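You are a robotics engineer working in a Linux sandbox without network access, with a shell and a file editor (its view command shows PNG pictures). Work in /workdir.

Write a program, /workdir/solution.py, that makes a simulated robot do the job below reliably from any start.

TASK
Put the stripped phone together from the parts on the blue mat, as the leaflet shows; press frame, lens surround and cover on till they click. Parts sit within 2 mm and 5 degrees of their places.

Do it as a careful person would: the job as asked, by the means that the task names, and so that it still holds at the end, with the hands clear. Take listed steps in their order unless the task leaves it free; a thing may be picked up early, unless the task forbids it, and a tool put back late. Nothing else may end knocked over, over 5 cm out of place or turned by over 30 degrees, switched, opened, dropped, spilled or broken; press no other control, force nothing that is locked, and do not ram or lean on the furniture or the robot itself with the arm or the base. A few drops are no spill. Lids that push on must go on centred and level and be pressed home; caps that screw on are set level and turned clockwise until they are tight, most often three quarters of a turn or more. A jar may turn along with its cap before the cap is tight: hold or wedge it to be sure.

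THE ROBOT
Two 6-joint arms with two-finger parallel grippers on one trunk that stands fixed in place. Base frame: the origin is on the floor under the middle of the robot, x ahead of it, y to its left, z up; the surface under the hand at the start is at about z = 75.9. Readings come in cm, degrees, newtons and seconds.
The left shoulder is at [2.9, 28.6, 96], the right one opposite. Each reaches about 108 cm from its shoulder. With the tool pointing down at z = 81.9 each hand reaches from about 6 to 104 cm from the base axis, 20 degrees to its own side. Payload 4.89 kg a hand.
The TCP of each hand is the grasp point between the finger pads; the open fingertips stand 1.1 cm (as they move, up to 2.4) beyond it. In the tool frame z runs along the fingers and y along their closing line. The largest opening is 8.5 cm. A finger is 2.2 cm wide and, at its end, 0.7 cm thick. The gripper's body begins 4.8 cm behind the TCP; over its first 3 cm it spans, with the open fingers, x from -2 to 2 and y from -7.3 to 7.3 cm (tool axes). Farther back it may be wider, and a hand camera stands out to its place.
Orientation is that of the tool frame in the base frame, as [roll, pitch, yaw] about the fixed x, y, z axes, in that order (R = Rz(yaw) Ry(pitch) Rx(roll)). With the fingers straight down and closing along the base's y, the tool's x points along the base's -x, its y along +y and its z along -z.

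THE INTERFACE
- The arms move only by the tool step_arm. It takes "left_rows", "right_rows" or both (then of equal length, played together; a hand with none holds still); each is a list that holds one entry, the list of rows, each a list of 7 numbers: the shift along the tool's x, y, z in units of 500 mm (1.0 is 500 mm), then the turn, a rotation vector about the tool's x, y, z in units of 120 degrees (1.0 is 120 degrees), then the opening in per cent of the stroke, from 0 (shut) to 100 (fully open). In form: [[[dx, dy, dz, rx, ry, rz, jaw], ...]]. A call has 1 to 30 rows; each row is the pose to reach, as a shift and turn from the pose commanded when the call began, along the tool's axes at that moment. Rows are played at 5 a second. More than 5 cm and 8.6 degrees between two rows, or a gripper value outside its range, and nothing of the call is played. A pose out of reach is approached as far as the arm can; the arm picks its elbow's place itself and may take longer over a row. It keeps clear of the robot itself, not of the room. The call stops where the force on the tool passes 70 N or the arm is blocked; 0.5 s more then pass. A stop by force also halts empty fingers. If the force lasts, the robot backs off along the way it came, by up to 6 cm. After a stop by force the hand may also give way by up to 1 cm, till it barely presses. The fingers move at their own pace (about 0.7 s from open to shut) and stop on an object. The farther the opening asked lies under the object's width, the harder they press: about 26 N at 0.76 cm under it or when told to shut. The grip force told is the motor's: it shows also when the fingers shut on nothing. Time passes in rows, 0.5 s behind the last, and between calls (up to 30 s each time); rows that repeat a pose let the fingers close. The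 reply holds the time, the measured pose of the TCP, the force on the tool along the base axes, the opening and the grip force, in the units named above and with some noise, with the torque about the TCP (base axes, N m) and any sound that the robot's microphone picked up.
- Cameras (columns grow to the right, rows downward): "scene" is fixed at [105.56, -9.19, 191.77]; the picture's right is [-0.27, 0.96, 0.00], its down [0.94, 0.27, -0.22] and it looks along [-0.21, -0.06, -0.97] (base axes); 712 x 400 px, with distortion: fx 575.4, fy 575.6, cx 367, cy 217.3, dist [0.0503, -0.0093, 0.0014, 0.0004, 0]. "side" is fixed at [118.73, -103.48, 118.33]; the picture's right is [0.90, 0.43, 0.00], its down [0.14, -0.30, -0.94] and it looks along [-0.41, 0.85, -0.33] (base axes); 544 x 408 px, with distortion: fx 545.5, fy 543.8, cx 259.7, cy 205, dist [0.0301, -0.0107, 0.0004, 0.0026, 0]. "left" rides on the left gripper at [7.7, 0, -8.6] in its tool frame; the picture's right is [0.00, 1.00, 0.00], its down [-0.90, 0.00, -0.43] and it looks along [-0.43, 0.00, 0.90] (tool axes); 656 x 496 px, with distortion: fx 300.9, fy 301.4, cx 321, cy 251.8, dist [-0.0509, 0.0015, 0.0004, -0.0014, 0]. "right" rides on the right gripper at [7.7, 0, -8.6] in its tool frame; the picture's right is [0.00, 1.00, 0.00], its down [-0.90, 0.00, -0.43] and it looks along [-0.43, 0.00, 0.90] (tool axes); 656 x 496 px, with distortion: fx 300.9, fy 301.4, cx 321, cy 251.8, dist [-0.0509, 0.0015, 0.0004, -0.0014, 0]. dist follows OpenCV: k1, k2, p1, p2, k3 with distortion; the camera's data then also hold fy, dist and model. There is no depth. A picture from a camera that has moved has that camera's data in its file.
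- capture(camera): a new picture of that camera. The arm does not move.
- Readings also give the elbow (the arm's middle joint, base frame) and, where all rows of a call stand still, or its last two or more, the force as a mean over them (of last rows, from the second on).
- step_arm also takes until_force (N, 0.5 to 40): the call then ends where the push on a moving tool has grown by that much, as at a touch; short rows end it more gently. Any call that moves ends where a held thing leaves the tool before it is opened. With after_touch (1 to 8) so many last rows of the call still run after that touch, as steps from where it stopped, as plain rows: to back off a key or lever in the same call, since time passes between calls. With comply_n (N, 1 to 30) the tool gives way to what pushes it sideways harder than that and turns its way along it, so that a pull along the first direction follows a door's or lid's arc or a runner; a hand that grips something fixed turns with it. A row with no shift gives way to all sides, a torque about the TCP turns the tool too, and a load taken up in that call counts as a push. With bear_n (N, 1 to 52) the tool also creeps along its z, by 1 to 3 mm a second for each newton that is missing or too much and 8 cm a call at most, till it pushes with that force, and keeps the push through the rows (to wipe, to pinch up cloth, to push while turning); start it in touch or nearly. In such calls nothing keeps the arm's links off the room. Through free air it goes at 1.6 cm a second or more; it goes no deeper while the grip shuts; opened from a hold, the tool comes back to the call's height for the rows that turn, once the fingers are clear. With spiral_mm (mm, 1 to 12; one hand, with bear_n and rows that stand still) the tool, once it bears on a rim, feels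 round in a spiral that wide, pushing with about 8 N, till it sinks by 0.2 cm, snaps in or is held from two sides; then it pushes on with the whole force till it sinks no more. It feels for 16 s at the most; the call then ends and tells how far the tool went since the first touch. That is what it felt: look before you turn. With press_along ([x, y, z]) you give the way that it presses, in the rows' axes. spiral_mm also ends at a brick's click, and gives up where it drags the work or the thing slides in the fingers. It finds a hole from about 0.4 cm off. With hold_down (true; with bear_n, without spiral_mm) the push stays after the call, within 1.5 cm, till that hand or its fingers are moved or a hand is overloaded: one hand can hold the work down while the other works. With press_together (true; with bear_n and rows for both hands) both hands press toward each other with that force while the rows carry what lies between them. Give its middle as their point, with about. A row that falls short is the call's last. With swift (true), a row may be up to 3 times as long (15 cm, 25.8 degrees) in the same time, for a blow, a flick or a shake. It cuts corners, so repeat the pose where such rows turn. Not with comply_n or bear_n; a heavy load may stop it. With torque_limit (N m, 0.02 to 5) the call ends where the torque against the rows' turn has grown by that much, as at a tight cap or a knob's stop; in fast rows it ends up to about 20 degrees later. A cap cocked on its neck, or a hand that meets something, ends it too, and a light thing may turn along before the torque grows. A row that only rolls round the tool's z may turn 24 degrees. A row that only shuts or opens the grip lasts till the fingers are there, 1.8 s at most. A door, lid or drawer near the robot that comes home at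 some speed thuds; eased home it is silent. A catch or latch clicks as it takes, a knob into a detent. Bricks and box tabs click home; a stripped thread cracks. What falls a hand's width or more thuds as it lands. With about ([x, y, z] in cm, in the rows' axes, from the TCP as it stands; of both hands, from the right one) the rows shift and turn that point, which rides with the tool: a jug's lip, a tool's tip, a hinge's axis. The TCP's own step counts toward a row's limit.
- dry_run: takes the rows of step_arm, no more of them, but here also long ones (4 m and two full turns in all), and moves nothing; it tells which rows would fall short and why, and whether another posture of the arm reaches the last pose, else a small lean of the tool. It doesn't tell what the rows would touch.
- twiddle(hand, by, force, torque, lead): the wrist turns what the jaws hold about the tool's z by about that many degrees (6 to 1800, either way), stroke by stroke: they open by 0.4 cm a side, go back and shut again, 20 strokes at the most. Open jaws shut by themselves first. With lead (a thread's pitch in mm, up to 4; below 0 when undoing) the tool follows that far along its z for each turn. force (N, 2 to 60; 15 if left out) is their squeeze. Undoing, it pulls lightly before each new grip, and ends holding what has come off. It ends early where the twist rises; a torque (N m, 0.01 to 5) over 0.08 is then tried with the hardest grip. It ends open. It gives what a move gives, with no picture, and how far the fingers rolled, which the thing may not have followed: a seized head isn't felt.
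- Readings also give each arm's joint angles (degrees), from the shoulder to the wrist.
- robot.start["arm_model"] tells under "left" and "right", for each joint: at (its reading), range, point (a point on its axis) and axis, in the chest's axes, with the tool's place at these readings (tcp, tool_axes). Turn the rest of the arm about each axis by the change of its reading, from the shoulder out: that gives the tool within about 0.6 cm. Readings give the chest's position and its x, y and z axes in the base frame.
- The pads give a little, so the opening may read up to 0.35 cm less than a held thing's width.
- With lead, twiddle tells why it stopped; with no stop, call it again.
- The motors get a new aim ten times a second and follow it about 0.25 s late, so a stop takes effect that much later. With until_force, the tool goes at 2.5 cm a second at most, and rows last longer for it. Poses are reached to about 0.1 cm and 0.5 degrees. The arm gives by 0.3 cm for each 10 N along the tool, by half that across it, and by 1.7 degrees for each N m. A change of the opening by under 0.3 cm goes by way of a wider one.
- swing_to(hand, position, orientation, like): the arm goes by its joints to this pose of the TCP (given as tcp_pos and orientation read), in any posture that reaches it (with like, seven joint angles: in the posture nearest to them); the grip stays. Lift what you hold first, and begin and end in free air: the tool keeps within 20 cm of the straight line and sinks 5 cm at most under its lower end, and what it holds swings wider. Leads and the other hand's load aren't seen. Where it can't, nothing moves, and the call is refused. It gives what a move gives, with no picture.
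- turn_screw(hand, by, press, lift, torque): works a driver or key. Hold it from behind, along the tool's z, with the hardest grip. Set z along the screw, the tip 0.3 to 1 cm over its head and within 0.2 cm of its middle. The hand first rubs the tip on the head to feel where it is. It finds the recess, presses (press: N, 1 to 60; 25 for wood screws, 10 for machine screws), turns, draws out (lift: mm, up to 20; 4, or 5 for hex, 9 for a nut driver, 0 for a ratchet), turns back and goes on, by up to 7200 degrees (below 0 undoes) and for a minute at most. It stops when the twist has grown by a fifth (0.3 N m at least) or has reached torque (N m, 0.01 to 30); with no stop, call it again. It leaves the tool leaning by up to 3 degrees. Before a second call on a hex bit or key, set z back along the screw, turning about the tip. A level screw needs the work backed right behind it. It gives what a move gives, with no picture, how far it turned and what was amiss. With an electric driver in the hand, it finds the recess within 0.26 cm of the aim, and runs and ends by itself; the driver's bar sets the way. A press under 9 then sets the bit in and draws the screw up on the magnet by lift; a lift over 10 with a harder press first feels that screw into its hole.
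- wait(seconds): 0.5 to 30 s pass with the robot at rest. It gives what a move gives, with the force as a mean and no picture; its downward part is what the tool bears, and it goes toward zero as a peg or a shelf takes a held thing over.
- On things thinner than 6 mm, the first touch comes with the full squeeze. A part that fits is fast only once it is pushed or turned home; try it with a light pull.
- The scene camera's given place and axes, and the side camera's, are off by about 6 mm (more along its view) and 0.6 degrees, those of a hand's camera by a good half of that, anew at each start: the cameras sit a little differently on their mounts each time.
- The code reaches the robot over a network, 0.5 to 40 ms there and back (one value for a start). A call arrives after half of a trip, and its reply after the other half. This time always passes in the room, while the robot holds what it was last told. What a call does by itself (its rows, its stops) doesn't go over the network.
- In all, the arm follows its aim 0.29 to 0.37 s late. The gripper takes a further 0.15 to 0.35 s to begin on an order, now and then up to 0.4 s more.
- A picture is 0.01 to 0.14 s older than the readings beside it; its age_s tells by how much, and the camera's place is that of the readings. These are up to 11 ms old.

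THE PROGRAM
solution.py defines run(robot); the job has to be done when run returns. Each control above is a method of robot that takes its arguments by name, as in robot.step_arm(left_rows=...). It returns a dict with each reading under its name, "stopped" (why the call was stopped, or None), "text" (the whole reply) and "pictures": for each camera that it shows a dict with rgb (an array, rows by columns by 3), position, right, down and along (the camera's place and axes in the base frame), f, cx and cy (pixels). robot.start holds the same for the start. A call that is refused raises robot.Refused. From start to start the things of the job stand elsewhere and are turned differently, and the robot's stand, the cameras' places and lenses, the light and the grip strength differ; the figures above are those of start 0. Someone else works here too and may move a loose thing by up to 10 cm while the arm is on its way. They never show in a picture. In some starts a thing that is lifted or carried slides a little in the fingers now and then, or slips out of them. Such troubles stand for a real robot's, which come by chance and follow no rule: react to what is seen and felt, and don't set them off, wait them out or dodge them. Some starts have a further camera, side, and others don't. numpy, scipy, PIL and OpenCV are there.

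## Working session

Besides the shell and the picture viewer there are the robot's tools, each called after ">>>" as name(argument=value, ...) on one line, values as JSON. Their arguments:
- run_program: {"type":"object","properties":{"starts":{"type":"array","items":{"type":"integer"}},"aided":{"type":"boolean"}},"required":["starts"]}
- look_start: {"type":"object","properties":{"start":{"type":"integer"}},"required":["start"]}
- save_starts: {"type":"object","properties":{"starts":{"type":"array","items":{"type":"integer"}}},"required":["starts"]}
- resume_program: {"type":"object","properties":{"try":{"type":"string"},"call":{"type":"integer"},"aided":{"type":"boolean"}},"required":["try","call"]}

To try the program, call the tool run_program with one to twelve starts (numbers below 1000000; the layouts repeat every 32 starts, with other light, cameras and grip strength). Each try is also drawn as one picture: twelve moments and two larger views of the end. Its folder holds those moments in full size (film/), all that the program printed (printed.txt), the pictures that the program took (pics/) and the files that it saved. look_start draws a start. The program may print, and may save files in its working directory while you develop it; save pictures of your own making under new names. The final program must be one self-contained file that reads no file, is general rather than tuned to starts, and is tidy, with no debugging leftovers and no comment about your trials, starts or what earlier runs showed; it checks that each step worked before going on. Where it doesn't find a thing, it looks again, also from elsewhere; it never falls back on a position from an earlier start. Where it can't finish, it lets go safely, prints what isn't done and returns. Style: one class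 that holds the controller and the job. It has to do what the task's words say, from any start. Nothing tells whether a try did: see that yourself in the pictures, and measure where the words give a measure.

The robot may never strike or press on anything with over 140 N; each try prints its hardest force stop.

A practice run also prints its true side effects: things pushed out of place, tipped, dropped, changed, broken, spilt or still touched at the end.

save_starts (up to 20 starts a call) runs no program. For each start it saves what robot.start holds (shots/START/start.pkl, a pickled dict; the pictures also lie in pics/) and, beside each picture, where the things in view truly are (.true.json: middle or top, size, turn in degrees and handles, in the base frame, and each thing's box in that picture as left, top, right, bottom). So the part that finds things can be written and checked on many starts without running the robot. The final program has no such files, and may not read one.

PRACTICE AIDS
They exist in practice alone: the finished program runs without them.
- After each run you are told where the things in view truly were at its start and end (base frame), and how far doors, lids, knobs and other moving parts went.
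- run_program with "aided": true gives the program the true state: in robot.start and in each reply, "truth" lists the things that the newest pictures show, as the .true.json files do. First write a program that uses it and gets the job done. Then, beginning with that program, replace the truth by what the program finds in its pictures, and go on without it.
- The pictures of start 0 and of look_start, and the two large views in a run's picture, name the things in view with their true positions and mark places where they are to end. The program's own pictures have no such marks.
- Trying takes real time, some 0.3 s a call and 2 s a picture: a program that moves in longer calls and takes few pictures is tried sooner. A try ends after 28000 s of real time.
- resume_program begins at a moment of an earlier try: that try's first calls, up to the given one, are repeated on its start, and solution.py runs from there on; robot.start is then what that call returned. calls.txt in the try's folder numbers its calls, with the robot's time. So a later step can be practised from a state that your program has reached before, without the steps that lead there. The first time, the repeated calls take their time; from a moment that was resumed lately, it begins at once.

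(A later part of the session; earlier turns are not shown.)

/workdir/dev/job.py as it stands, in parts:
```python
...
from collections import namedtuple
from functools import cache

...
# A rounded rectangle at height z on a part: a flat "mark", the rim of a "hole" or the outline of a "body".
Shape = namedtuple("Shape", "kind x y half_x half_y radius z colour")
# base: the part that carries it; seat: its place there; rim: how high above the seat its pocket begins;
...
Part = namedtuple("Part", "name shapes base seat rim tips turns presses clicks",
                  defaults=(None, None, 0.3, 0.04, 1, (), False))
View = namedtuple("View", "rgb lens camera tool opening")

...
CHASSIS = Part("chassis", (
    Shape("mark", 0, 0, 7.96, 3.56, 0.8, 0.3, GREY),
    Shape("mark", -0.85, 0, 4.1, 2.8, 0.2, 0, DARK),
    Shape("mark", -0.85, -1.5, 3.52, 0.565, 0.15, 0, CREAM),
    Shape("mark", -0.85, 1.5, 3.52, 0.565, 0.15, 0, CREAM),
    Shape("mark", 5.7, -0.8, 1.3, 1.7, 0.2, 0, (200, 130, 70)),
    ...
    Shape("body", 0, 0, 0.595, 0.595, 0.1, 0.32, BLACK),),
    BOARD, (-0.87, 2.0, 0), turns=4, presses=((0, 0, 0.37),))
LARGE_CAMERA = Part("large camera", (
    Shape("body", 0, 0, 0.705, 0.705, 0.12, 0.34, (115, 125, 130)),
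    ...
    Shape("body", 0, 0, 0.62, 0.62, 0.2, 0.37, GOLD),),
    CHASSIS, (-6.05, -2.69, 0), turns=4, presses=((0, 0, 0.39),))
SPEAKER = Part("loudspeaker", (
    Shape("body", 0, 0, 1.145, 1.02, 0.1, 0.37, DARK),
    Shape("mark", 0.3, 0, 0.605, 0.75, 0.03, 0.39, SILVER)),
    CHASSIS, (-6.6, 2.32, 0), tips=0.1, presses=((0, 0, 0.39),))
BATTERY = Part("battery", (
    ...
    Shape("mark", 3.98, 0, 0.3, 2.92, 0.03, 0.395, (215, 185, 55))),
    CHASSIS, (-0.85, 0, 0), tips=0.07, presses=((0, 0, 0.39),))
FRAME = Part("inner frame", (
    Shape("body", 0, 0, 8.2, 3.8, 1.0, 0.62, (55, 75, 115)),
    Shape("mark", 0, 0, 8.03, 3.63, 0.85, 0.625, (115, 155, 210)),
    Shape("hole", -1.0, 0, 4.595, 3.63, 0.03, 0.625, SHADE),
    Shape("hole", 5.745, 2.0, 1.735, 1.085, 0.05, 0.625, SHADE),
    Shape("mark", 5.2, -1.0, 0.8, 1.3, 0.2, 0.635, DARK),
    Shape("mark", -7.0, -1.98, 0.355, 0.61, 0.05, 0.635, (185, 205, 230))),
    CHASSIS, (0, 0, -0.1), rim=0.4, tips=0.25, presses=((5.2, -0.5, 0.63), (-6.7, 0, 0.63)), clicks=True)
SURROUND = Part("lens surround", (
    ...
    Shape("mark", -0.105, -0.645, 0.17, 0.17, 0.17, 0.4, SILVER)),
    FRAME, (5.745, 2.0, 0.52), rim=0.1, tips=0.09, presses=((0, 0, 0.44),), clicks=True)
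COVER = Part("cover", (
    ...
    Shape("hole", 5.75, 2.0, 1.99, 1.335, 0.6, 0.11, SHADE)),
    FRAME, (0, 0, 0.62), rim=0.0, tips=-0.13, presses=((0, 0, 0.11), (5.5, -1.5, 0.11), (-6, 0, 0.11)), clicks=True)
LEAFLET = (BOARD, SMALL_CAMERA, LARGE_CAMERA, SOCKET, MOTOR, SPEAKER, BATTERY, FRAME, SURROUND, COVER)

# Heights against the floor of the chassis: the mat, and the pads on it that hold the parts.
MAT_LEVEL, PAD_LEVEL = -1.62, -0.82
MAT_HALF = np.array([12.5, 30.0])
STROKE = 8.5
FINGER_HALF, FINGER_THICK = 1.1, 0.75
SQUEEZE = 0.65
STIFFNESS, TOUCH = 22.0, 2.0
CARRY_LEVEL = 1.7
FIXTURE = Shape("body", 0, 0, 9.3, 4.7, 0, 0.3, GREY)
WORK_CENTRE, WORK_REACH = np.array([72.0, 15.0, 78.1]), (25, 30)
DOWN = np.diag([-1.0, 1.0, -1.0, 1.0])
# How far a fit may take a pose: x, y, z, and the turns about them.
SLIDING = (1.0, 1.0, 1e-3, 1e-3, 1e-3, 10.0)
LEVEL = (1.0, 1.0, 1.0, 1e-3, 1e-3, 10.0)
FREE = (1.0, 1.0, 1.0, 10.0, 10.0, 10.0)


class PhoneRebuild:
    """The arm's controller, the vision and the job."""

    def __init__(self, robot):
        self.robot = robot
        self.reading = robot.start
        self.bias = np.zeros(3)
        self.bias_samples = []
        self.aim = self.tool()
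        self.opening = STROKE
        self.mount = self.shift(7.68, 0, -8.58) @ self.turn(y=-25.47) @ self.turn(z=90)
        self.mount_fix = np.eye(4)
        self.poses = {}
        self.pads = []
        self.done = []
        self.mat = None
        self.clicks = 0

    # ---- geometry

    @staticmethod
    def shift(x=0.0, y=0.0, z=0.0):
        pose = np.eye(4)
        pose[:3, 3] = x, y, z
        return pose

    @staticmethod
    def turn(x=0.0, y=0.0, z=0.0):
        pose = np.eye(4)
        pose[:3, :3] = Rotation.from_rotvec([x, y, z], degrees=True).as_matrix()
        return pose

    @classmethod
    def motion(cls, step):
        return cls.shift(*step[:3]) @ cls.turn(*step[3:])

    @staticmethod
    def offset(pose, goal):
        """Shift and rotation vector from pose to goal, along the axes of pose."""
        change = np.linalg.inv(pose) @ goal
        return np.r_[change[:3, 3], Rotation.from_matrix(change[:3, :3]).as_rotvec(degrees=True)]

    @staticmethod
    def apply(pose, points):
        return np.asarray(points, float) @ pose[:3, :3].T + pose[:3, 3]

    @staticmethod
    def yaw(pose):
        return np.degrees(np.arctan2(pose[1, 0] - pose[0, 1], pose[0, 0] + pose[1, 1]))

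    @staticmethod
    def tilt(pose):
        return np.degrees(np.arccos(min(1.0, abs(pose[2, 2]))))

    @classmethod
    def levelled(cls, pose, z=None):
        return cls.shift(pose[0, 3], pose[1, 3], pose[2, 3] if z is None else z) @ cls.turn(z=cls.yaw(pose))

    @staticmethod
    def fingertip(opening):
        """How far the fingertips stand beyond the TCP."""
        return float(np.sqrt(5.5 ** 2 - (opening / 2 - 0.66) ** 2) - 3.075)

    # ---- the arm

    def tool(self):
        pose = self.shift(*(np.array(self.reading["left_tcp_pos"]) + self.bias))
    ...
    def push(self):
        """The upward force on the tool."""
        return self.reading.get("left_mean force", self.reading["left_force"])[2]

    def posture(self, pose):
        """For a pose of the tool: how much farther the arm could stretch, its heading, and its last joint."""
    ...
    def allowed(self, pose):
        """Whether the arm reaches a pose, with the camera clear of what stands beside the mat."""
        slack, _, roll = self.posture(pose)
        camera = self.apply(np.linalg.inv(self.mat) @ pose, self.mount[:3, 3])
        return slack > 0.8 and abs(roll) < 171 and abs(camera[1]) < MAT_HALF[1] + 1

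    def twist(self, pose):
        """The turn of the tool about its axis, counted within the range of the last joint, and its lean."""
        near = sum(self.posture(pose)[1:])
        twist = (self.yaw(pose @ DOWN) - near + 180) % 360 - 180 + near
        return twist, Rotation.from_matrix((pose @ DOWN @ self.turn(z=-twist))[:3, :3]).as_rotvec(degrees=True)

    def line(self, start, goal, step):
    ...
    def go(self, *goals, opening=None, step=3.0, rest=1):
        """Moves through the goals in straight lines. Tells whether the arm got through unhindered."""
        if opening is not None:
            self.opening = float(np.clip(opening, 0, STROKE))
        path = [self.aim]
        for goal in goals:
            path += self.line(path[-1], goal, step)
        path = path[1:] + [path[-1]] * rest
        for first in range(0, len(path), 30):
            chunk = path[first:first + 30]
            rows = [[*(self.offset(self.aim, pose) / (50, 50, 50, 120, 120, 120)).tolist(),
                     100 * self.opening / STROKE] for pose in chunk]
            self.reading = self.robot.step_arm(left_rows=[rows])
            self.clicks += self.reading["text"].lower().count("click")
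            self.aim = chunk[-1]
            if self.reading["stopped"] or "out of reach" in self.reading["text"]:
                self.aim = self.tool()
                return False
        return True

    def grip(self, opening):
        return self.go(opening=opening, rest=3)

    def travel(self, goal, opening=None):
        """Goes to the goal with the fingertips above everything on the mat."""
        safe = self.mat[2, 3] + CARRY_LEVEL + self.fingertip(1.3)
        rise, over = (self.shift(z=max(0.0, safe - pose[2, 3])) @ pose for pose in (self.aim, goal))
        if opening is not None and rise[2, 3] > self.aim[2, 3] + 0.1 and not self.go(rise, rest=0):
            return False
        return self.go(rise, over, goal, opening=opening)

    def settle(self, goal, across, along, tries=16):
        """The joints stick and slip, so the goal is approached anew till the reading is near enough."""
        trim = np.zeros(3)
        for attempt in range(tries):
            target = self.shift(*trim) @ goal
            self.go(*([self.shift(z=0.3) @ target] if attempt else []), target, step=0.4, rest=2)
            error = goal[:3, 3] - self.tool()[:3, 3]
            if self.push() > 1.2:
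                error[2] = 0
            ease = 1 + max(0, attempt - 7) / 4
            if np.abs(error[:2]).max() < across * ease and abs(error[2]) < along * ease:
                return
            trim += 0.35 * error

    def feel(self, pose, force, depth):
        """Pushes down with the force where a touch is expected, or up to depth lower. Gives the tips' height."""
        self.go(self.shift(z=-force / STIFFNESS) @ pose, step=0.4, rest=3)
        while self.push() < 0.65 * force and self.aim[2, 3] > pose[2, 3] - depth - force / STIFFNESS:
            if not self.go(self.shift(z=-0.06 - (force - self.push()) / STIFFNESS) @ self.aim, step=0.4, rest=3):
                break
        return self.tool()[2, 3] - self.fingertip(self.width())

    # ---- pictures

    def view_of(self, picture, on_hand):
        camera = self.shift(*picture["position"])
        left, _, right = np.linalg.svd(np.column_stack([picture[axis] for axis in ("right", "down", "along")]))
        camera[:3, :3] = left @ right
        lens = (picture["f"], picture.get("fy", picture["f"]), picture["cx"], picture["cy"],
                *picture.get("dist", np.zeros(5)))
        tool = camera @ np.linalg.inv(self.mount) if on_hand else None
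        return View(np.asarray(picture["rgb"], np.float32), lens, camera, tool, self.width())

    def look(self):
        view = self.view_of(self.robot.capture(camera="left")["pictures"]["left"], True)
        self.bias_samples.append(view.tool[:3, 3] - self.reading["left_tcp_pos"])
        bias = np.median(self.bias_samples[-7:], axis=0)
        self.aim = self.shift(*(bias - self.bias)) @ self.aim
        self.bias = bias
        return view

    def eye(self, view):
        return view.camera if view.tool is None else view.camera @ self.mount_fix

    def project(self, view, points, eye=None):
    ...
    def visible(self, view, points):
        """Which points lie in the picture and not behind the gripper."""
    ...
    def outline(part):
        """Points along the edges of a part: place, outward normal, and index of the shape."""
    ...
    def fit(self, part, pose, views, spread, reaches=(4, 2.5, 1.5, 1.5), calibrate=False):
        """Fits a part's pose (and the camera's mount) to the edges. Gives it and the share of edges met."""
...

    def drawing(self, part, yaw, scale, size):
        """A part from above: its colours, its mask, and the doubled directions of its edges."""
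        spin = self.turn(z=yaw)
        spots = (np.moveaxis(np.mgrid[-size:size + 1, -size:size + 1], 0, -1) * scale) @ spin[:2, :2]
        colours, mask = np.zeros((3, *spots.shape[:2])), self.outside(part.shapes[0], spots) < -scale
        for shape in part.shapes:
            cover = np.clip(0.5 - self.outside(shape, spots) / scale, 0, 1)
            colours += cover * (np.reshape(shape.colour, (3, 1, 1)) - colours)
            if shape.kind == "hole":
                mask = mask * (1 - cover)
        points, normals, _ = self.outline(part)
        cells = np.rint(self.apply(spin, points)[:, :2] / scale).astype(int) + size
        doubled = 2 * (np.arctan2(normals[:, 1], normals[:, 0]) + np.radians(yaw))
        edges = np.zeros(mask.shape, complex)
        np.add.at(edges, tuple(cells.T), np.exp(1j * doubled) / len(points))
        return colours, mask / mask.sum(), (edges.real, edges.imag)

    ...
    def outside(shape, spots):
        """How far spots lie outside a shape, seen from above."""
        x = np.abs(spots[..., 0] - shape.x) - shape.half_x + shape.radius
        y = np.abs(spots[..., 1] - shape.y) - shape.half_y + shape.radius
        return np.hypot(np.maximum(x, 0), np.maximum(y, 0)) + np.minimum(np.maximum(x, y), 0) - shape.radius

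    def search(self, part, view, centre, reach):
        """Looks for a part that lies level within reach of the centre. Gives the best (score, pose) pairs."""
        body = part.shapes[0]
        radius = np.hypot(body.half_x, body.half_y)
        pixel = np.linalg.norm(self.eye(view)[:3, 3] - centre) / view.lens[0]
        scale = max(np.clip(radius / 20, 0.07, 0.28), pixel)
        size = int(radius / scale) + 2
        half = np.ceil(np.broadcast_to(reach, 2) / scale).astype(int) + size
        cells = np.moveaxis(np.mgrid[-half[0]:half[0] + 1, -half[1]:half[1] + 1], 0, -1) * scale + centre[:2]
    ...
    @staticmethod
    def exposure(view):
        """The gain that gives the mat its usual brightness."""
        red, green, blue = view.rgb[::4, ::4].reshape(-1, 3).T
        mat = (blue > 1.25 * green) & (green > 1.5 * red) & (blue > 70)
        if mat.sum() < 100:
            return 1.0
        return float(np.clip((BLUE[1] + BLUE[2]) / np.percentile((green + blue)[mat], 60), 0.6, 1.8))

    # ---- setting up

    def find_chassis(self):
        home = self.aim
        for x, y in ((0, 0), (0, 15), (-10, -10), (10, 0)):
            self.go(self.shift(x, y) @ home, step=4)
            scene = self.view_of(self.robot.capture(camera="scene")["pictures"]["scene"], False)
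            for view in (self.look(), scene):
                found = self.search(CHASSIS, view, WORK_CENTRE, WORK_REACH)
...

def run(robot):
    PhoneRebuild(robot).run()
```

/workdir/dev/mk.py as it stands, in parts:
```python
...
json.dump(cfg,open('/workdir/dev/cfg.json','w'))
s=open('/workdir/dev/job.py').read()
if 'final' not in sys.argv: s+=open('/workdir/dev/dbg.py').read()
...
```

View /tmp/m.png

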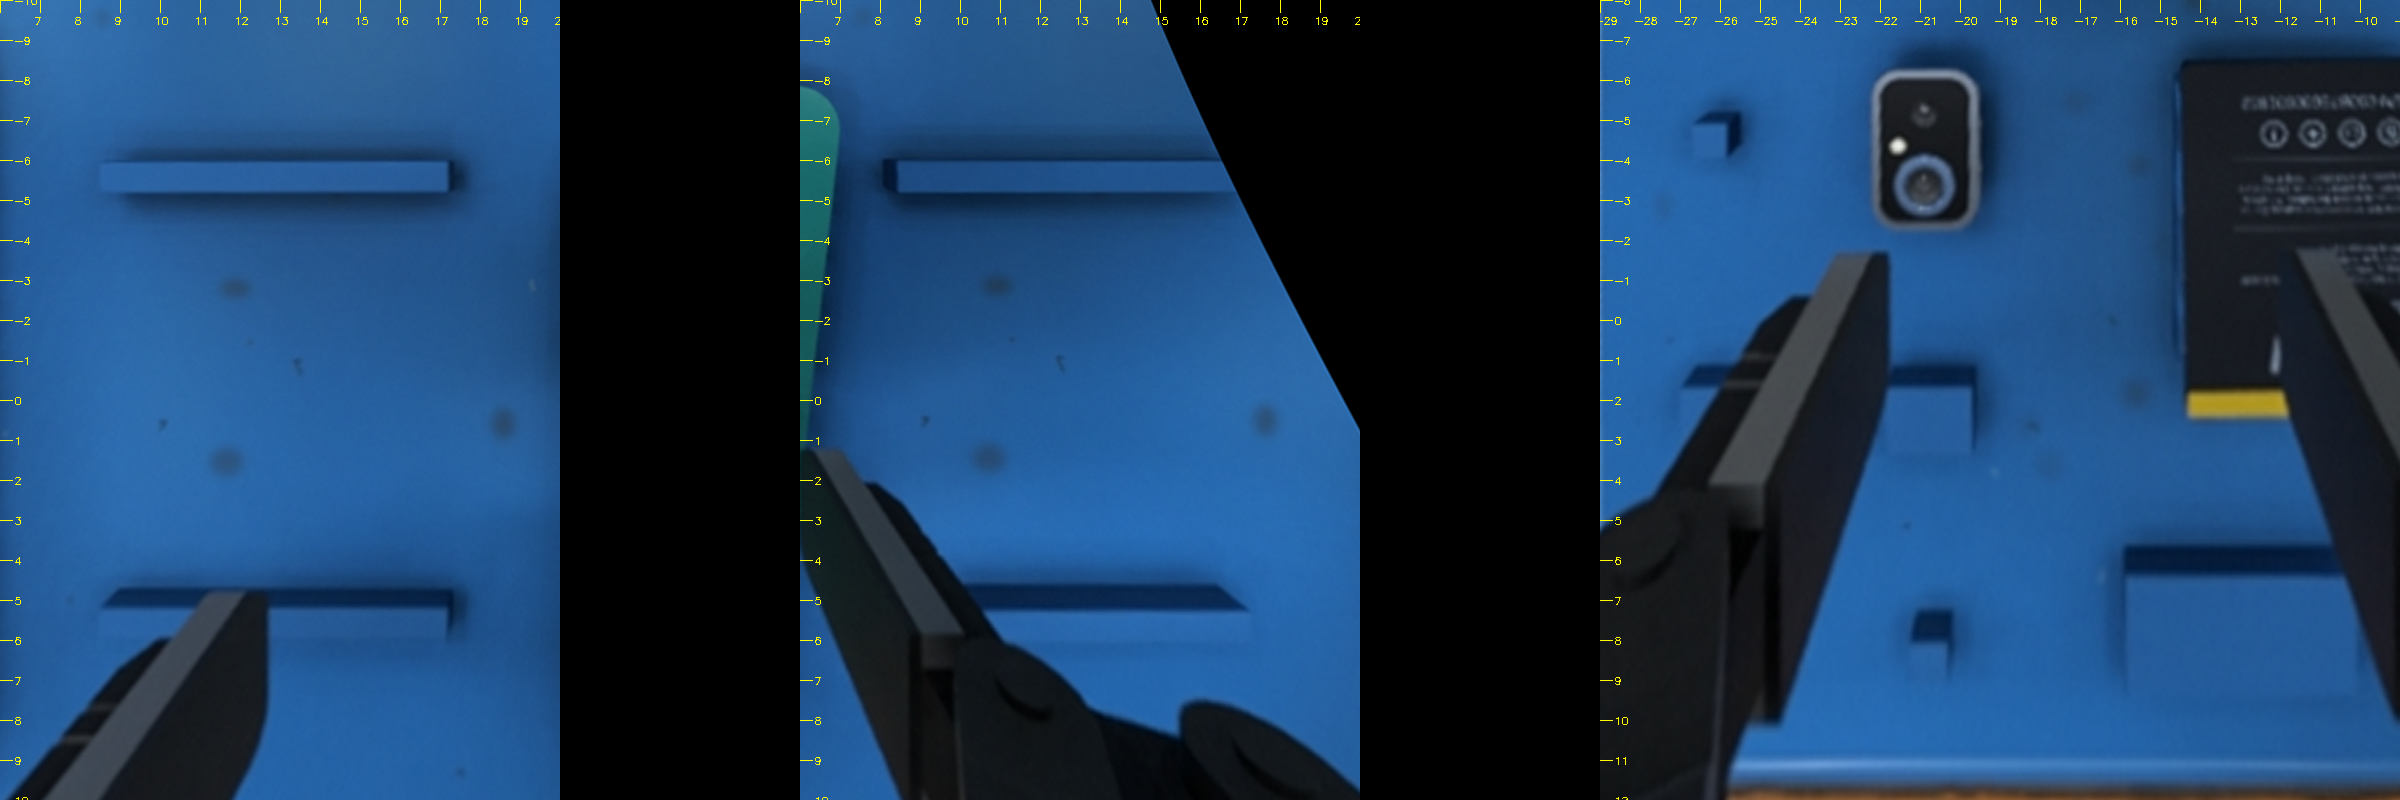

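```bash
cd /workdir; cp dev/job.py dev/job_v1.py; python3 - <<'EOF'
s=open('dev/job.py').read()

def sub(a,b,cnt=1):
    global s
    assert s.count(a)>=1, a
    s=s.replace(a,b) if cnt==0 else s.replace(a,b,cnt)
def cut(a,b,new):
    global s
    i=s.index(a); j=s.index(b,i)
    s=s[:i]+new+s[j:]

sub('Shape = namedtuple("Shape", "kind x y half_x half_y radius z colour")','Shape = namedtuple("Shape", "kind x y half_x half_y radius z colour", defaults=(None,))')
sub('defaults=(None, None, 0.3, 0.04, 1, (), False))','defaults=(None, None, 0.3, 0.0, 1, (), False))')
sub('CHASSIS, (-6.6, 2.32, 0), tips=0.1, presses','CHASSIS, (-6.6, 2.32, 0), tips=0.03, presses')
sub('CHASSIS, (-0.85, 0, 0), tips=0.07, presses','CHASSIS, (-0.85, 0, 0), tips=-0.04, presses')
sub('rim=0.4, tips=0.25, presses=((5.2, -0.5, 0.63), (-6.7, 0, 0.63))','rim=0.4, tips=0.05, presses=((5.2, -0.5, 0.62), (-6.7, 0, 0.62))')
sub('rim=0.1, tips=0.09, presses=((0, 0, 0.44),)','rim=0.1, tips=0.06, presses=((0, 0, 0.42),)')
sub('FRAME, (0, 0, 0.62), rim=0.0, tips=-0.13,','FRAME, (0, 0, 0.62), rim=0.3, tips=-0.16,')
sub('turns=4, presses=((0, 0, 0.37),))\nSOCKET','turns=4, presses=((0, 0, 0.4),))\nSOCKET')
sub('turns=4, presses=((0, 0, 0.39),))\nSPEAKER','turns=4, presses=((0, 0, 0.38),))\nSPEAKER')

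cut('# Heights against the floor','class PhoneRebuild','''# Heights against the floor of the chassis: the mat, and the pads on it that hold the parts.
MAT_LEVEL, PAD_LEVEL = -1.62, -0.82
MAT_HALF = np.array([12.5, 30.0])
# The fixture with its stops and the empty chassis, as blocks; the bars that carry the frame.
FIXTURE = Shape("body", 0, 0, 9.3, 4.7, 0, -0.24)
HOUSING = (FIXTURE, *(Shape("body", x, y, half_x, half_y, 0, z) for x, y, half_x, half_y, z in (
    (6.1, 0, 0.7, 4.7, 0.16), (-6.1, 0, 0.7, 4.7, 0.16), (0, 0, 9.3, 1.8, -0.01), (0, 0, 8.2, 3.8, 0),
    (5.7, 0, 2.25, 3.56, 0.3), (-6.55, 0, 1.4, 3.56, 0.3), (0, 3.28, 7.9, 0.3, 0.3), (0, -3.28, 7.9, 0.3, 0.3))))
BARS = tuple(Shape("body", x, 0, 0.4, 4.4, 0, 0) for x in (-5.6, 5.6))
WORK_CENTRE, WORK_REACH = (72.0, 15.0, 78.1), (25, 30)

STROKE = 8.5
FINGER_HALF, FINGER_THICK, FINGER_GAP = 1.1, 0.75, 0.4
# The arm's stiffness in N per cm, and the force in N of a light touch.
STIFFNESS, TOUCH = 22.0, 2.5
DOWN = np.diag([-1.0, 1.0, -1.0, 1.0])
# How far a fit may take a pose: x, y, z, and the turns about them.
SLIDING = (1.0, 1.0, 1e-3, 1e-3, 1e-3, 10.0)
LEVEL = (1.0, 1.0, 1.0, 1e-3, 1e-3, 10.0)
FREE = (1.0, 1.0, 1.0, 10.0, 10.0, 10.0)


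''')

cut('        self.poses = {}\n','    # ---- geometry','''        self.mat = None
        self.poses = {}
        self.pads = []
        self.done = []
        self.held = self.hold = None
        self.failed_grasps = []
        self.catches = 0

''')

cut('            self.clicks +=','    # ---- pictures','''            self.aim = chunk[-1]
            if not self.attend():
                self.aim = self.tool()
                return False
        return True

    def attend(self):
        """Notes the sounds of a move and the loss of a held part. Tells whether all went as planned."""
        text = self.reading["text"]
        heard = " ".join(line for line in text.splitlines() if "heard" in line)
        self.catches += heard.count("snap") + heard.count("click") - heard.count("pop")
        if self.held and self.reading["left_finger_force"] < 2:
            self.poses[self.held.name] = self.resting(self.held, self.tool() @ self.hold)
            self.held = None
            return False
        return not self.reading["stopped"] and "out of reach" not in text

    def grip(self, opening):
        return self.go(opening=opening, rest=3)

    def fingers(self, width, gap=0.0):
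        """The corners of the fingertips, about the middle between them."""
        return np.array([(x, sign * (width / 2 + y), 0) for x in (-FINGER_HALF, 0, FINGER_HALF)
                         for y in (0.1, gap + FINGER_THICK) for sign in (-1, 1)])

    def travel(self, goal, opening=None):
        """Goes to the goal over all that stands on the mat. A part is carried slowly, and low lest it fall far."""
        step, room, floor = (2.0, 0.45, PAD_LEVEL + 0.3) if self.held else (3.0, 1.2, 0.5)
        points = self.fingers(self.width()) + (0, 0, self.fingertip(self.width() if self.held else 1.3))
        if self.held:
            points = np.vstack([points, self.apply(self.hold, self.footprint(self.held))])
        route, heights = [self.aim] + self.line(self.aim, goal, 0.9 * step), []
        for pose in route:
            lowest = self.apply(pose, points)
            ground = np.maximum(self.ground(lowest, self.held, 2.5), self.mat[2, 3] + floor)
            heights.append(pose[2, 3] + max(0.0, (ground + room - lowest[:, 2]).max()))
        heights = np.minimum(np.maximum.accumulate(heights), np.maximum.accumulate(heights[::-1])[::-1])
        route = [self.shift(z=height - pose[2, 3]) @ pose for height, pose in zip(heights, route)]
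        if opening is not None and heights[0] > self.aim[2, 3] + 0.1 and not self.go(route[0], rest=0):
            return False
        return self.go(*route, goal, opening=opening, step=step, rest=2)

    def settle(self, goal, across, along, tries=16):
        """The joints stick and slip, so the goal is approached anew till the reading is near enough."""
        trim = np.zeros(3)
        for attempt in range(tries):
            target = self.shift(*trim) @ goal
            if not self.go(*([self.shift(z=0.3) @ target] if attempt else []), target, step=0.4, rest=2):
                return False
            error = goal[:3, 3] - self.tool()[:3, 3]
            if self.push() > TOUCH / 2:
                error[2] = 0
            ease = 1 + max(0, attempt - 7) / 4
            if np.abs(error[:2]).max() < across * ease and abs(error[2]) < along * ease:
                break
            trim += 0.35 * error
        return True

    def feel(self, lowest, force):
        """Sinks in small steps till it meets about that force, at most to the lowest height. Tells if it met it."""
        while self.push() < 0.65 * force and self.aim[2, 3] > lowest + 0.01:
            step = min(0.06 + (force - self.push()) / STIFFNESS, self.aim[2, 3] - lowest)
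            if not self.go(self.shift(z=-step) @ self.aim, step=0.4, rest=3):
                break
        return self.push() >= 0.65 * force

    def tip_height(self):
        return self.tool()[2, 3] - self.fingertip(self.width())

    def ease_off(self):
        force = max(self.push(), 0.0)
        self.go(self.shift(z=force / STIFFNESS + 0.15) @ self.aim, step=0.05 + force / 100, rest=0)

''')

cut('    def search(self','    @staticmethod\n    def exposure','''    def search(self, part, view, plane, reach, swing=180):
        """Looks for a part that lies on a plane, near its origin. Gives the best (score, pose) pairs."""
        body = part.shapes[0]
        radius = np.hypot(body.half_x, body.half_y)
        pixel = np.linalg.norm((self.eye(view) - plane)[:3, 3]) / view.lens[0]
        scale = round(max(np.clip(radius / 20, 0.07, 0.28), pixel), 2)
        size = int(radius / scale) + 2
        half = np.ceil(np.broadcast_to(reach, 2) / scale).astype(int) + size
        cells = np.moveaxis(np.mgrid[-half[0]:half[0] + 1, -half[1]:half[1] + 1], 0, -1) * scale
        surface = self.apply(plane, np.dstack([cells, np.full(cells.shape[:2], body.z)]))
        image = cv2.remap(cv2.GaussianBlur(view.rgb, (0, 0), 0.4 * scale / pixel),
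                          self.project(view, surface).astype(np.float32), None, cv2.INTER_LINEAR) * view.gain
        seen = np.float32(self.visible(view, surface))
        dx, dy = (cv2.Sobel(image, cv2.CV_32F, *order) / 8 for order in ((0, 1), (1, 0)))
        xx, yy, xy = ((a * b).sum(axis=2) for a, b in ((dx, dx), (dy, dy), (dx, dy)))
        layers = np.array([(xx - yy) / (xx + yy + 150), 2 * xy / (xx + yy + 150), *np.moveaxis(-2 * image, 2, 0),
                           (image ** 2).sum(axis=2), np.ones_like(seen)]) * seen
        padded = [fft.next_fast_len(length, True) for length in seen.shape]
        spectra = fft.rfft2(layers, padded)
        cells = cells[size:-size, size:-size]
        best, best_yaw = np.full(cells.shape[:2], -1.0), np.zeros(cells.shape[:2])
        pitch = int(np.clip(np.degrees(2 * scale / radius), 4, 10))
        count = int(min(swing, 180 / part.turns) / pitch + 0.5)
        for yaw in range(-count * pitch, count * pitch + 1, pitch):
            kernels = fft.rfft2(self.drawing(part, yaw, scale, size), padded).conj()
            terms = spectra * kernels
            sums = fft.irfft2([terms[:2].sum(axis=0), terms[2:].sum(axis=0), spectra[6] * kernels[5]], padded)
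            lines, difference, shown = sums[:, :best.shape[0], :best.shape[1]]
            score = lines / np.maximum(shown, 0.7) * self.kinship(difference / np.maximum(shown, 0.05))
            score[shown < 0.4] = -1
            best_yaw[score > best] = yaw
            best = np.maximum(best, score)
        found = []
        for _ in range(3):
            cell = np.unravel_index(best.argmax(), best.shape)
            if best[cell] > 0.12:
                found.append((float(best[cell]), plane @ self.shift(*cells[cell]) @ self.turn(z=best_yaw[cell])))
            best[np.linalg.norm(cells - cells[cell], axis=2) < body.half_y] = -1
        return found

    @staticmethod
    def kinship(difference):
        """From a mean squared difference of colours to a figure between 0 and 1."""
        return 1 / (1 + np.maximum(difference, 0) / 110 ** 2)

    def likeness(self, part, pose, views):
        """How well the colours seen at a pose match those of a part."""
        body = part.shapes[0]
        spots = self.footprint(part, 13) * 0.9 + (0, 0, body.z)
        colours, mask = self.paint(part, spots, 0.05)
        points, differences = self.apply(pose, spots), []
        for view in views:
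            seen = self.visible(view, points) & (mask > 0.5)
            samples = cv2.remap(view.rgb, self.project(view, points)[None].astype(np.float32), None, cv2.INTER_LINEAR)
            differences += list(((samples[0] * view.gain - colours.T) ** 2).sum(axis=1)[seen])
        return float(self.kinship(np.mean(differences))) if differences else 0.0

''')

cut('    def drawing(self','    @staticmethod\n    def outside','''    @classmethod
    def paint(cls, part, spots, blur):
        """The colours of a part at spots of its top, and how much of each spot belongs to it."""
        colours, mask = 0, cls.outside(part.shapes[0], spots) < -blur
        for shape in part.shapes:
            cover = np.clip(0.5 - cls.outside(shape, spots) / blur, 0, 1)
            colours += cover * (np.multiply.outer(shape.colour, np.ones_like(cover)) - colours)
            if shape.kind == "hole":
                mask = mask * (1 - cover)
        return colours, mask

    @classmethod
    @lru_cache(400)
    def drawing(cls, part, yaw, scale, size):
        """A part from above, in layers: the doubled directions of its edges, its colours and its mask."""
        spin = cls.turn(z=yaw)
        spots = (np.moveaxis(np.mgrid[-size:size + 1, -size:size + 1], 0, -1) * scale) @ spin[:2, :2]
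        colours, mask = cls.paint(part, spots, scale)
        mask = mask / mask.sum()
        points, normals, _ = cls.outline(part)
        cells = np.rint(cls.apply(spin, points)[:, :2] / scale).astype(int) + size
        doubled = 2 * (np.arctan2(normals[:, 1], normals[:, 0]) + np.radians(yaw))
        edges = np.zeros(mask.shape, complex)
        np.add.at(edges, tuple(cells.T), np.exp(1j * doubled) / len(points))
        return np.float32([edges.real, edges.imag, *(colours * mask), mask, (colours ** 2).sum(axis=0) * mask])

''')
sub('from functools import cache','from functools import lru_cache')
sub('    @cache\n','    @lru_cache\n')
sub('"View", "rgb lens camera tool opening"','"View", "rgb gain lens camera tool opening"')
sub('''        return View(np.asarray(picture["rgb"], np.float32), lens, camera, tool, self.width())''','''        rgb = np.asarray(picture["rgb"], np.float32)
        return View(rgb, self.exposure(rgb), lens, camera, tool, self.width())''')
sub('def exposure(view):','def exposure(rgb):')
sub('red, green, blue = view.rgb[::4','red, green, blue = rgb[::4')

cut('    # ---- setting up','def run(robot)','''    # ---- what stands on the mat

    def loose(self):
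        return [part for part in LEAFLET if part.name not in self.done]

    def seat(self, part):
        return self.poses[part.base.name] @ self.shift(*part.seat)

    def in_place(self, part, pose):
        if part.base is None or part.base.name not in self.poses:
            return False
        error = self.offset(self.seat(part), pose)
        return np.hypot(*error[:2]) < 0.18 and abs(error[2]) < 0.15 and np.linalg.norm(error[3:]) < 4.5

    def upright(self, part, pose):
        """Of the ways round in which a part looks the same, the one nearest to the phone's."""
        pitch = 360 / part.turns
        return pose @ self.turn(z=pitch * np.round(self.yaw(np.linalg.inv(pose) @ self.mat) / pitch))

    @staticmethod
    def footprint(part, count=5):
        body, shares = part.shapes[0], np.linspace(-1, 1, count)
        return np.array([(x * body.half_x, y * body.half_y, 0) for x in shares for y in shares])

    @staticmethod
    def thickness(part):
        return max(shape.z for shape in part.shapes)

    def ground(self, points, but, margin=0.0):
        """The height of the highest thing within a margin of each point, leaving one part out."""
        blocks = [(shape, self.mat) for shape in HOUSING] + self.pads
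        blocks += [(part.shapes[0]._replace(z=self.thickness(part)), self.poses[part.name])
                   for part in LEAFLET if part is not but and part.name in self.poses]
        heights = np.full(np.shape(points)[:-1], self.mat[2, 3] + MAT_LEVEL)
        for shape, pose in blocks:
            local = self.apply(np.linalg.inv(pose), points)
            local[..., 2] = shape.z
            top = np.where(self.outside(shape, local) < margin, self.apply(pose, local)[..., 2], -np.inf)
            heights = np.maximum(heights, top)
        return heights

    def resting(self, part, pose):
        """Roughly where a part comes to lie if it is let go at a pose."""
        return self.levelled(pose, float(self.ground(self.apply(pose, self.footprint(part) * 0.7), part).mean()))

    def on_phone(self, pose):
        return self.outside(FIXTURE, self.offset(self.mat, pose)) < 0

    # ---- setting up

    def find_chassis(self):
        home = self.aim
        for x, y in ((0, 0), (0, 15), (-10, -10), (10, 0)):
            self.go(self.shift(x, y) @ home, step=4)
            scene = self.view_of(self.robot.capture(camera="scene")["pictures"]["scene"], False)
            for view in (self.look(), scene):
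                found = self.search(CHASSIS, view, self.shift(*WORK_CENTRE), WORK_REACH)
                if found and found[0][0] > 0.33 and self.calibrate(found[0][1]):
                    return True
        return False

    def calibrate(self, pose):
        """Learns how the camera sits on the hand, from views round the chassis and a touch of its floor."""
        self.mat, views = pose, []
        self.travel(pose @ self.shift(0, 0, 14) @ DOWN)
        found = self.search(CHASSIS, self.look(), pose, 5)
        if not found or found[0][0] < 0.33:
            return False
        pose = found[0][1]
        for x, y, z, yaw in ((1, 0, 12, 0), (1, 2, 7, 40), (1, 3, 4.5, 90), (5, 0, 4.5, 0), (0, -3, 4.5, -90),
                             (-1, 0, 4, 0)):
            self.go(pose @ self.shift(x, y, z) @ self.turn(z=yaw) @ DOWN)
            views.append(self.look())
            pose, share = self.fit(CHASSIS, pose, views, LEVEL, (8, 5, 3, 1.5), calibrate=len(views) > 1)
            if share < 0.5:
                return False
        floor = pose @ self.shift(CHASSIS.shapes[1].x, 0, self.fingertip(0)) @ DOWN
        self.go(self.shift(z=1.2) @ floor, opening=0, rest=4)
        self.go(self.shift(z=0.4) @ floor, step=0.4, rest=3)
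        if not self.feel(floor[2, 3] - 1.5, 4):
            return False
        rise = self.tip_height() - pose[2, 3]
        self.mount_fix = self.shift(*(rise * views[0].camera[2, :3])) @ self.mount_fix
        self.poses[CHASSIS.name] = self.mat = self.shift(z=rise) @ pose
        return True

    def survey(self):
        """Finds the loose parts in views of the whole mat, the large ones first."""
        stations = []
        for y in (17, 0, -17):
            target = self.mat @ self.shift(0, y, PAD_LEVEL)
            poses = [target @ self.turn(y=-lean) @ self.shift(2, 0, 15) @ DOWN for lean in range(0, 40, 3)]
            self.travel(next(filter(self.allowed, poses), poses[-1]), opening=STROKE)
            stations.append((self.look(), target))
        places = {}
        for part in sorted(self.loose(), key=lambda part: -part.shapes[0].half_y):
            found = [pair for view, target in stations for pair in self.search(part, view, target, 15)]
            for score, pose in sorted(found, key=lambda pair: -pair[0]):
                if score > 0.28 and not self.on_phone(pose) and all(
                        self.outside(other.shapes[0], self.offset(place, pose)) > 0 for other, place in places.items()):
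                    places[part] = self.poses[part.name] = self.upright(part, pose)
                    break
        self.pads = self.pads or [(pad, pose) for part, pose in places.items() for pad in self.pads_of(part)]

    @staticmethod
    def pads_of(part):
        halves = np.array([part.shapes[0].half_x, part.shapes[0].half_y])
        return BARS if part is FRAME else [Shape("body", 0, 0, *(halves - np.clip(halves / 4, 0.2, 0.5)), 0, 0)]

    # ---- finding a part again

    def candidates(self, part, view, guess):
        """Poses near the guess at which a view may show the part, level or else leaning on something."""
        heights = [z - guess[2, 3] for z in self.mat[2, 3] + np.array([MAT_LEVEL, PAD_LEVEL, -0.2, 0.4])]
        found = [pair for z in heights for pair in self.search(part, view, self.shift(z=z) @ guess, 4.5)[:2]]
        if max((score for score, _ in found), default=0) < 0.55:
            swing = 32 if part.shapes[0].half_y > 2 else 180
            for z in heights[1:]:
                for lean in (-24, -12, 12, 24):
                    for turn in (self.turn(x=lean), self.turn(y=lean)):
                        found += self.search(part, view, self.shift(z=z - 0.3) @ guess @ turn, 4.5, swing)[:1]
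        found.sort(key=lambda pair: -pair[0])
        return [self.upright(part, pose) for score, pose in found[:8] if score > max(0.22, 0.6 * found[0][0])]

    def locate(self, part, guess):
        """Looks at a part from three sides, near a guess. Gives its pose however it lies, or None."""
        inward = -np.sign(self.offset(self.mat, guess)[1]) * self.mat[:3, 1]
        views, poses = [], [guess]
        for aside in (4 * inward + (-1, 0, 7), -2.5 * inward + (-2, 0, 4), (0, 0, 2.8)):
            tool, width, _ = self.grasp(part, self.levelled(poses[0]), plain=True)
            if tool is None:
                return None
            self.travel(self.shift(*aside) @ tool, opening=width + 3)
            views.append(self.look())
            if len(views) == 1:
                poses = self.candidates(part, views[0], self.levelled(guess))
                if not poses:
                    return None
        fits = [self.fit(part, pose, views, FREE, (8, 5, 3, 2, 1.5)) for pose in poses]
        pose, share = max(fits, key=lambda fit: fit[1] * self.likeness(part, fit[0], views))
        if self.tilt(pose) < 2 + 5 / part.shapes[0].half_x:
            level = min(self.mat[2, 3] + np.array([MAT_LEVEL, PAD_LEVEL]), key=lambda level: abs(level - pose[2, 3]))
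            known = abs(level - pose[2, 3]) < 0.3
            flat = self.fit(part, self.levelled(pose, level if known else None), views, SLIDING if known else LEVEL)
            if flat[1] > share - 0.1:
                pose, share = flat
        return pose if share * self.likeness(part, pose, views) > 0.36 else None

    def find(self, part):
        """Looks for a part where it was last, then all over the mat, then at its seat."""
        pose = self.locate(part, self.poses[part.name]) if part.name in self.poses else None
        if pose is None:
            last = self.poses.get(part.name)
            self.survey()
            if self.poses.get(part.name) is not last:
                pose = self.locate(part, self.poses[part.name])
        if pose is None:
            pose = self.locate(part, self.seat(part))
        if pose is not None:
            self.poses[part.name] = pose
        return pose

    # ---- taking a part

    def grips(self, part, pose):
        """Ways to grip a part: their cost, the pose of the middle between the fingertips, and the width."""
        body = part.shapes[0]
        depth = np.clip(pose[2, 3] - self.mat[2, 3] - MAT_LEVEL - 0.03, -0.02, 0.3)
        for side in (0, 180, 90, -90):
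            half_length, half_width = (body.half_y, body.half_x) if side % 180 else (body.half_x, body.half_y)
            if 2 * half_width > STROKE - 0.6:
                continue
            face, cost = pose @ self.turn(z=side), 5 * bool(side % 180)
            seated = self.seat(part) @ self.turn(z=side) @ self.shift(z=2.7) @ DOWN
            detour = abs(self.twist(face @ DOWN)[0]) / 15 + 20 * (not self.allowed(seated))
            slope = np.arcsin(face[2, 1])
            for roll in np.linspace(0, slope, 1 + int(abs(slope) / 0.06)):
                cos, sin = np.cos(roll), abs(np.sin(roll))
                tips = body.z / 2 * cos - half_width * sin - body.z + part.tips
                for along in np.linspace(-1, 1, 7) * max(0.9, 0.7 * half_length):
                    yield (cost + detour + 60 * sin + 2 * abs(along), face @ self.shift(along, 0, body.z / 2)
                           @ self.turn(x=-np.degrees(roll)) @ self.shift(z=tips), 2 * half_width * cos + body.z * sin)
            for lean in range(10, 60, 5):
                rise, height = np.tan(np.radians(lean)), depth + body.z / 2
                corner = (min(height / rise, 2 * FINGER_HALF) - height * rise) / 2
                for skew in range(-30, 31, 10) if half_width < 1.5 else (0,):
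                    cos, sin = np.cos(np.radians(skew)), abs(np.sin(np.radians(skew)))
                    yield (cost + 30 + lean + 1.5 * abs(skew), face @ self.turn(z=skew) @ self.shift(corner, 0, -depth)
                           @ self.turn(y=lean) @ self.shift(-FINGER_HALF), 2 * (half_width * cos + half_length * sin))

    def grasp(self, part, pose, plain=False):
        """The best pose of the tool to grip a part, the width there, and by how much other things keep it up."""
        costs, tips, widths = (np.array(column) for column in zip(*self.grips(part, pose)))
        lifts = np.zeros(len(costs))
        if not plain:
            corners = np.array([self.apply(tip, self.fingers(width, FINGER_GAP)) for tip, width in zip(tips, widths)])
            lifts = np.maximum((self.ground(corners, part, 0.05) - corners[..., 2]).max(axis=1), 0)
            costs += 100 * lifts + 300 * np.maximum(lifts - 0.12, 0)
            for failed in self.failed_grasps:
                costs += 15 * (np.abs(tips - failed)[:, :3].max(axis=(1, 2)) < 0.4)
        for index in np.argsort(costs):
            tool = tips[index] @ self.shift(z=self.fingertip(widths[index])) @ DOWN
            if self.allowed(tool):
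                return tool, widths[index], lifts[index]
        return None, None, None

    def pick(self, part, pose):
        """Grips a part and lifts it. Tells whether it is in the hand."""
        tool, width, lift = self.grasp(part, pose)
        if tool is None or not self.travel(self.shift(z=lift + 0.5) @ tool, opening=width + 2 * FINGER_GAP):
            return False
        if not self.feel(tool[2, 3] + 0.1, TOUCH):
            self.settle(tool, 0.12, 0.03)
        hold = np.linalg.inv(tool) @ pose
        hold[::2, 3] = (np.linalg.inv(self.tool()) @ pose)[::2, 3]
        short = max(self.tool()[2, 3] - tool[2, 3], lift)
        narrow = min(width, 2 * np.abs(hold[1, :2]).round() @ (part.shapes[0].half_x, part.shapes[0].half_y))
        if short < lift + 0.25:
            self.grip(narrow - (0.65 if short < 0.12 else 0.35))
            if self.reading["left_finger_force"] > 3 and narrow - 0.3 < self.width() < width + 0.3:
                self.held, self.hold = part, hold
                if self.go(self.shift(z=1.0) @ self.aim, step=0.4):
                    self.check_hold()
                    return True
        self.failed_grasps.append(tool @ DOWN @ self.shift(z=-self.fingertip(width)))
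        self.let_go()
        return False

    def check_hold(self):
        """Sees how the part sits in the fingers; a large one also shows if it has slid or tipped."""
        view, across = self.look(), np.abs(self.hold[1, :2])
        snug = (*(0.3 - 0.27 * across), 0.02, *(0.1 + 0.4 * across), 0.5)
        pose, share = self.fit(self.held, view.tool @ self.hold, [view], snug)
        if self.held.shapes[0].half_x > 1.5:
            slid = self.fit(self.held, view.tool @ self.hold, [view], FREE, (12, 8, 4, 2.5, 1.5))
            if slid[1] > share + 0.08:
                pose, share = slid
        if share > 0.55:
            self.hold = np.linalg.inv(view.tool) @ pose

    def let_go(self):
        if self.held:
            self.poses[self.held.name], self.held = self.resting(self.held, self.tool() @ self.hold), None
        self.grip(self.width() + 0.6)
        self.go(self.shift(z=1.0) @ self.aim, step=0.5, rest=0)

    def free_spot(self):
        """Where the held part can lie flat and within easy reach: on the bare mat on its way, or else on a pad."""
        part, here = self.held, self.levelled(self.tool() @ self.hold, 0.0)
        places = self.apply(self.mat, [(x, y, MAT_LEVEL) for x in np.arange(-11, 11.1, 0.5) for y in range(-22, 23)])
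        body = self.footprint(part, 9) @ here[:3, :3].T
        fingers = self.fingers(2 * part.shapes[0].half_y, FINGER_GAP) @ here[:3, :3].T
        points = places[:, None] + np.vstack([body, fingers])
        costs = sum(weight * (self.ground(points, part, margin).max(axis=1) > places[:, 2] + 0.1)
                    for margin, weight in ((0.3, 1000), (0.8, 6), (1.5, 3)))
        costs += 1000 * (np.abs(self.apply(np.linalg.inv(self.mat), points)[..., :2]) > MAT_HALF).any(axis=(1, 2))
        costs = costs + sum(np.linalg.norm((places - end[:3, 3])[:, :2], axis=1) for end in (here, self.seat(part)))
        spots = [self.shift(*(places[index] - here[:3, 3])) @ here for index in np.argsort(costs) if costs[index] < 1000]
        spots += [pose for pad, pose in self.pads if pad in self.pads_of(part)]
        return next((spot for spot in spots if self.allowed(spot @ np.linalg.inv(self.hold))
                     and self.posture(spot @ self.shift(z=3) @ DOWN)[0] > 1.5), self.resting(part, here))

    def set_down(self):
        """Lays the held part down flat, to be gripped anew."""
        tool = self.free_spot() @ np.linalg.inv(self.hold)
        if self.travel(self.shift(z=self.fingers_stop(tool) + 0.4) @ tool):
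            self.feel(tool[2, 3] - 0.3, TOUCH)
        self.let_go()

    def fingers_stop(self, tool):
        """How far above a pose of the tool the fingertips meet what is under them."""
        corners = self.apply(tool, self.fingers(self.width(), -0.1) + (0, 0, self.fingertip(self.width())))
        return max(0.0, (self.ground(corners, self.held) - corners[:, 2]).max())

    # ---- putting a part in

    def measure(self, part):
        """Looks at what is to carry a part, from above the seat, and updates its pose."""
        base = part.base
        self.travel(self.seat(part) @ self.shift(1.5, 0, 4.8) @ DOWN, opening=STROKE)
        pose, share = self.fit(base, self.poses[base.name], [self.look()], SLIDING, (6, 4, 2.5, 1.5, 1.5))
        if share > 0.45:
            self.poses[base.name] = pose

    def seating(self):
        """The pose of the tool that puts the held part in its seat, if the hand is upright and reaches there."""
        tool = self.seat(self.held) @ np.linalg.inv(self.hold)
        return tool if self.tilt(tool) < 5 and self.allowed(tool) else None

    def put_in(self):
        """Lowers the held part into its seat as far as the fingers go, and lets go. Tells whether it got there."""
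        part = self.held
        if self.seating() is None or not self.travel(self.shift(z=part.rim + 0.9) @ self.seating()):
            return False
        self.check_hold()
        tool = self.seating()
        if tool is None or not self.settle(self.shift(z=part.rim + 0.25) @ tool, 0.06, 0.15):
            return False
        self.settle(self.shift(z=self.fingers_stop(tool) - 0.08) @ tool, 0.03, 0.1)
        self.let_go()
        self.poses[part.name] = self.seat(part)
        return True

    def touch(self, pose, spot, force):
        """Sets the shut fingers on a spot of a part that is thought to lie at a pose. Gives how much higher it is."""
        top = self.apply(pose, spot)
        tool = self.shift(*top) @ self.turn(z=self.yaw(self.mat)) @ self.shift(z=self.fingertip(0)) @ DOWN
        self.travel(self.shift(z=0.5) @ tool, opening=0)
        self.feel(tool[2, 3] - 0.25 - force / STIFFNESS, force)
        return self.tip_height() - top[2]

    def press(self, part):
        """Presses a part home, harder only while a catch has yet to click. Gives how high it stands, and if it is in."""
        catches = sum(other.clicks for other in LEAFLET[:LEAFLET.index(part) + 1])
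        for force in (8, 15, 24) if part.clicks else (TOUCH,):
            heights = []
            for spot in part.presses:
                heights.append(self.touch(self.seat(part), spot, force))
                self.ease_off()
            height = max(heights, key=abs)
            if abs(height) > 0.2 or self.catches >= catches:
                break
        return height, abs(height) < 0.07 and self.catches >= catches

    def slide(self, part, pose):
        """Drags a part that lies at a pose to its seat with the fingertips, and rubs it round till it sinks in."""
        self.touch(pose, part.presses[0], 3.5)
        end = self.levelled(self.seat(part), 0.0) @ np.linalg.inv(self.levelled(pose, 0.0)) @ self.aim
        angles = np.arange(1, 25) * np.pi / 4
        spiral = [self.shift(*(0.016 * angle * np.array([np.cos(angle), np.sin(angle)]))) @ end for angle in angles]
        self.go(end, *spiral, end, step=0.25)
        self.ease_off()
        self.poses[part.name] = self.seat(part)

    def install(self, part):
        """Takes a part from wherever it lies to its seat, over again till it is felt to be in."""
        self.failed_grasps, slides = [], 0
        for _ in range(10):
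            if self.held:
                self.set_down()
            self.measure(part)
            pose = self.find(part)
            if pose is None:
                continue
            error = self.offset(self.seat(part), pose)
            if np.hypot(*error[:2]) < 0.5 + part.shapes[0].half_y / 4 and abs(error[5]) < 10 and slides < 2:
                slides += 1
                self.slide(part, pose)
            elif not (self.pick(part, pose) and self.put_in()):
                continue
            height, home = self.press(part)
            if not home and height > 0:
                self.slide(part, self.seat(part))
                height, home = self.press(part)
            if home:
                self.done.append(part.name)
                return True
        return False

    def finish(self):
        """Lays down what is still held, takes the hand away, and tells how far the job has come."""
        if self.held:
            self.set_down()
        if self.mat is not None:
            self.travel(self.mat @ self.shift(-10, 5, 22) @ DOWN, opening=STROKE)
        missing = [part.name for part in self.loose()]
        print("Not in place: " + ", ".join(missing) + "." if missing else "The phone is put together.")

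    def run(self):
        if self.find_chassis():
            self.survey()
            for part in self.loose():
                if not self.install(part):
                    break
        self.finish()


''')
open('dev/job.py','w').write(s)
EOF
python3 -c "
import sys; sys.path.insert(0,'dev'); import job"; wc -l dev/job.py; awk 'length>120' dev/job.py | wc -l
```

```text
949 dev/job.py
3
```

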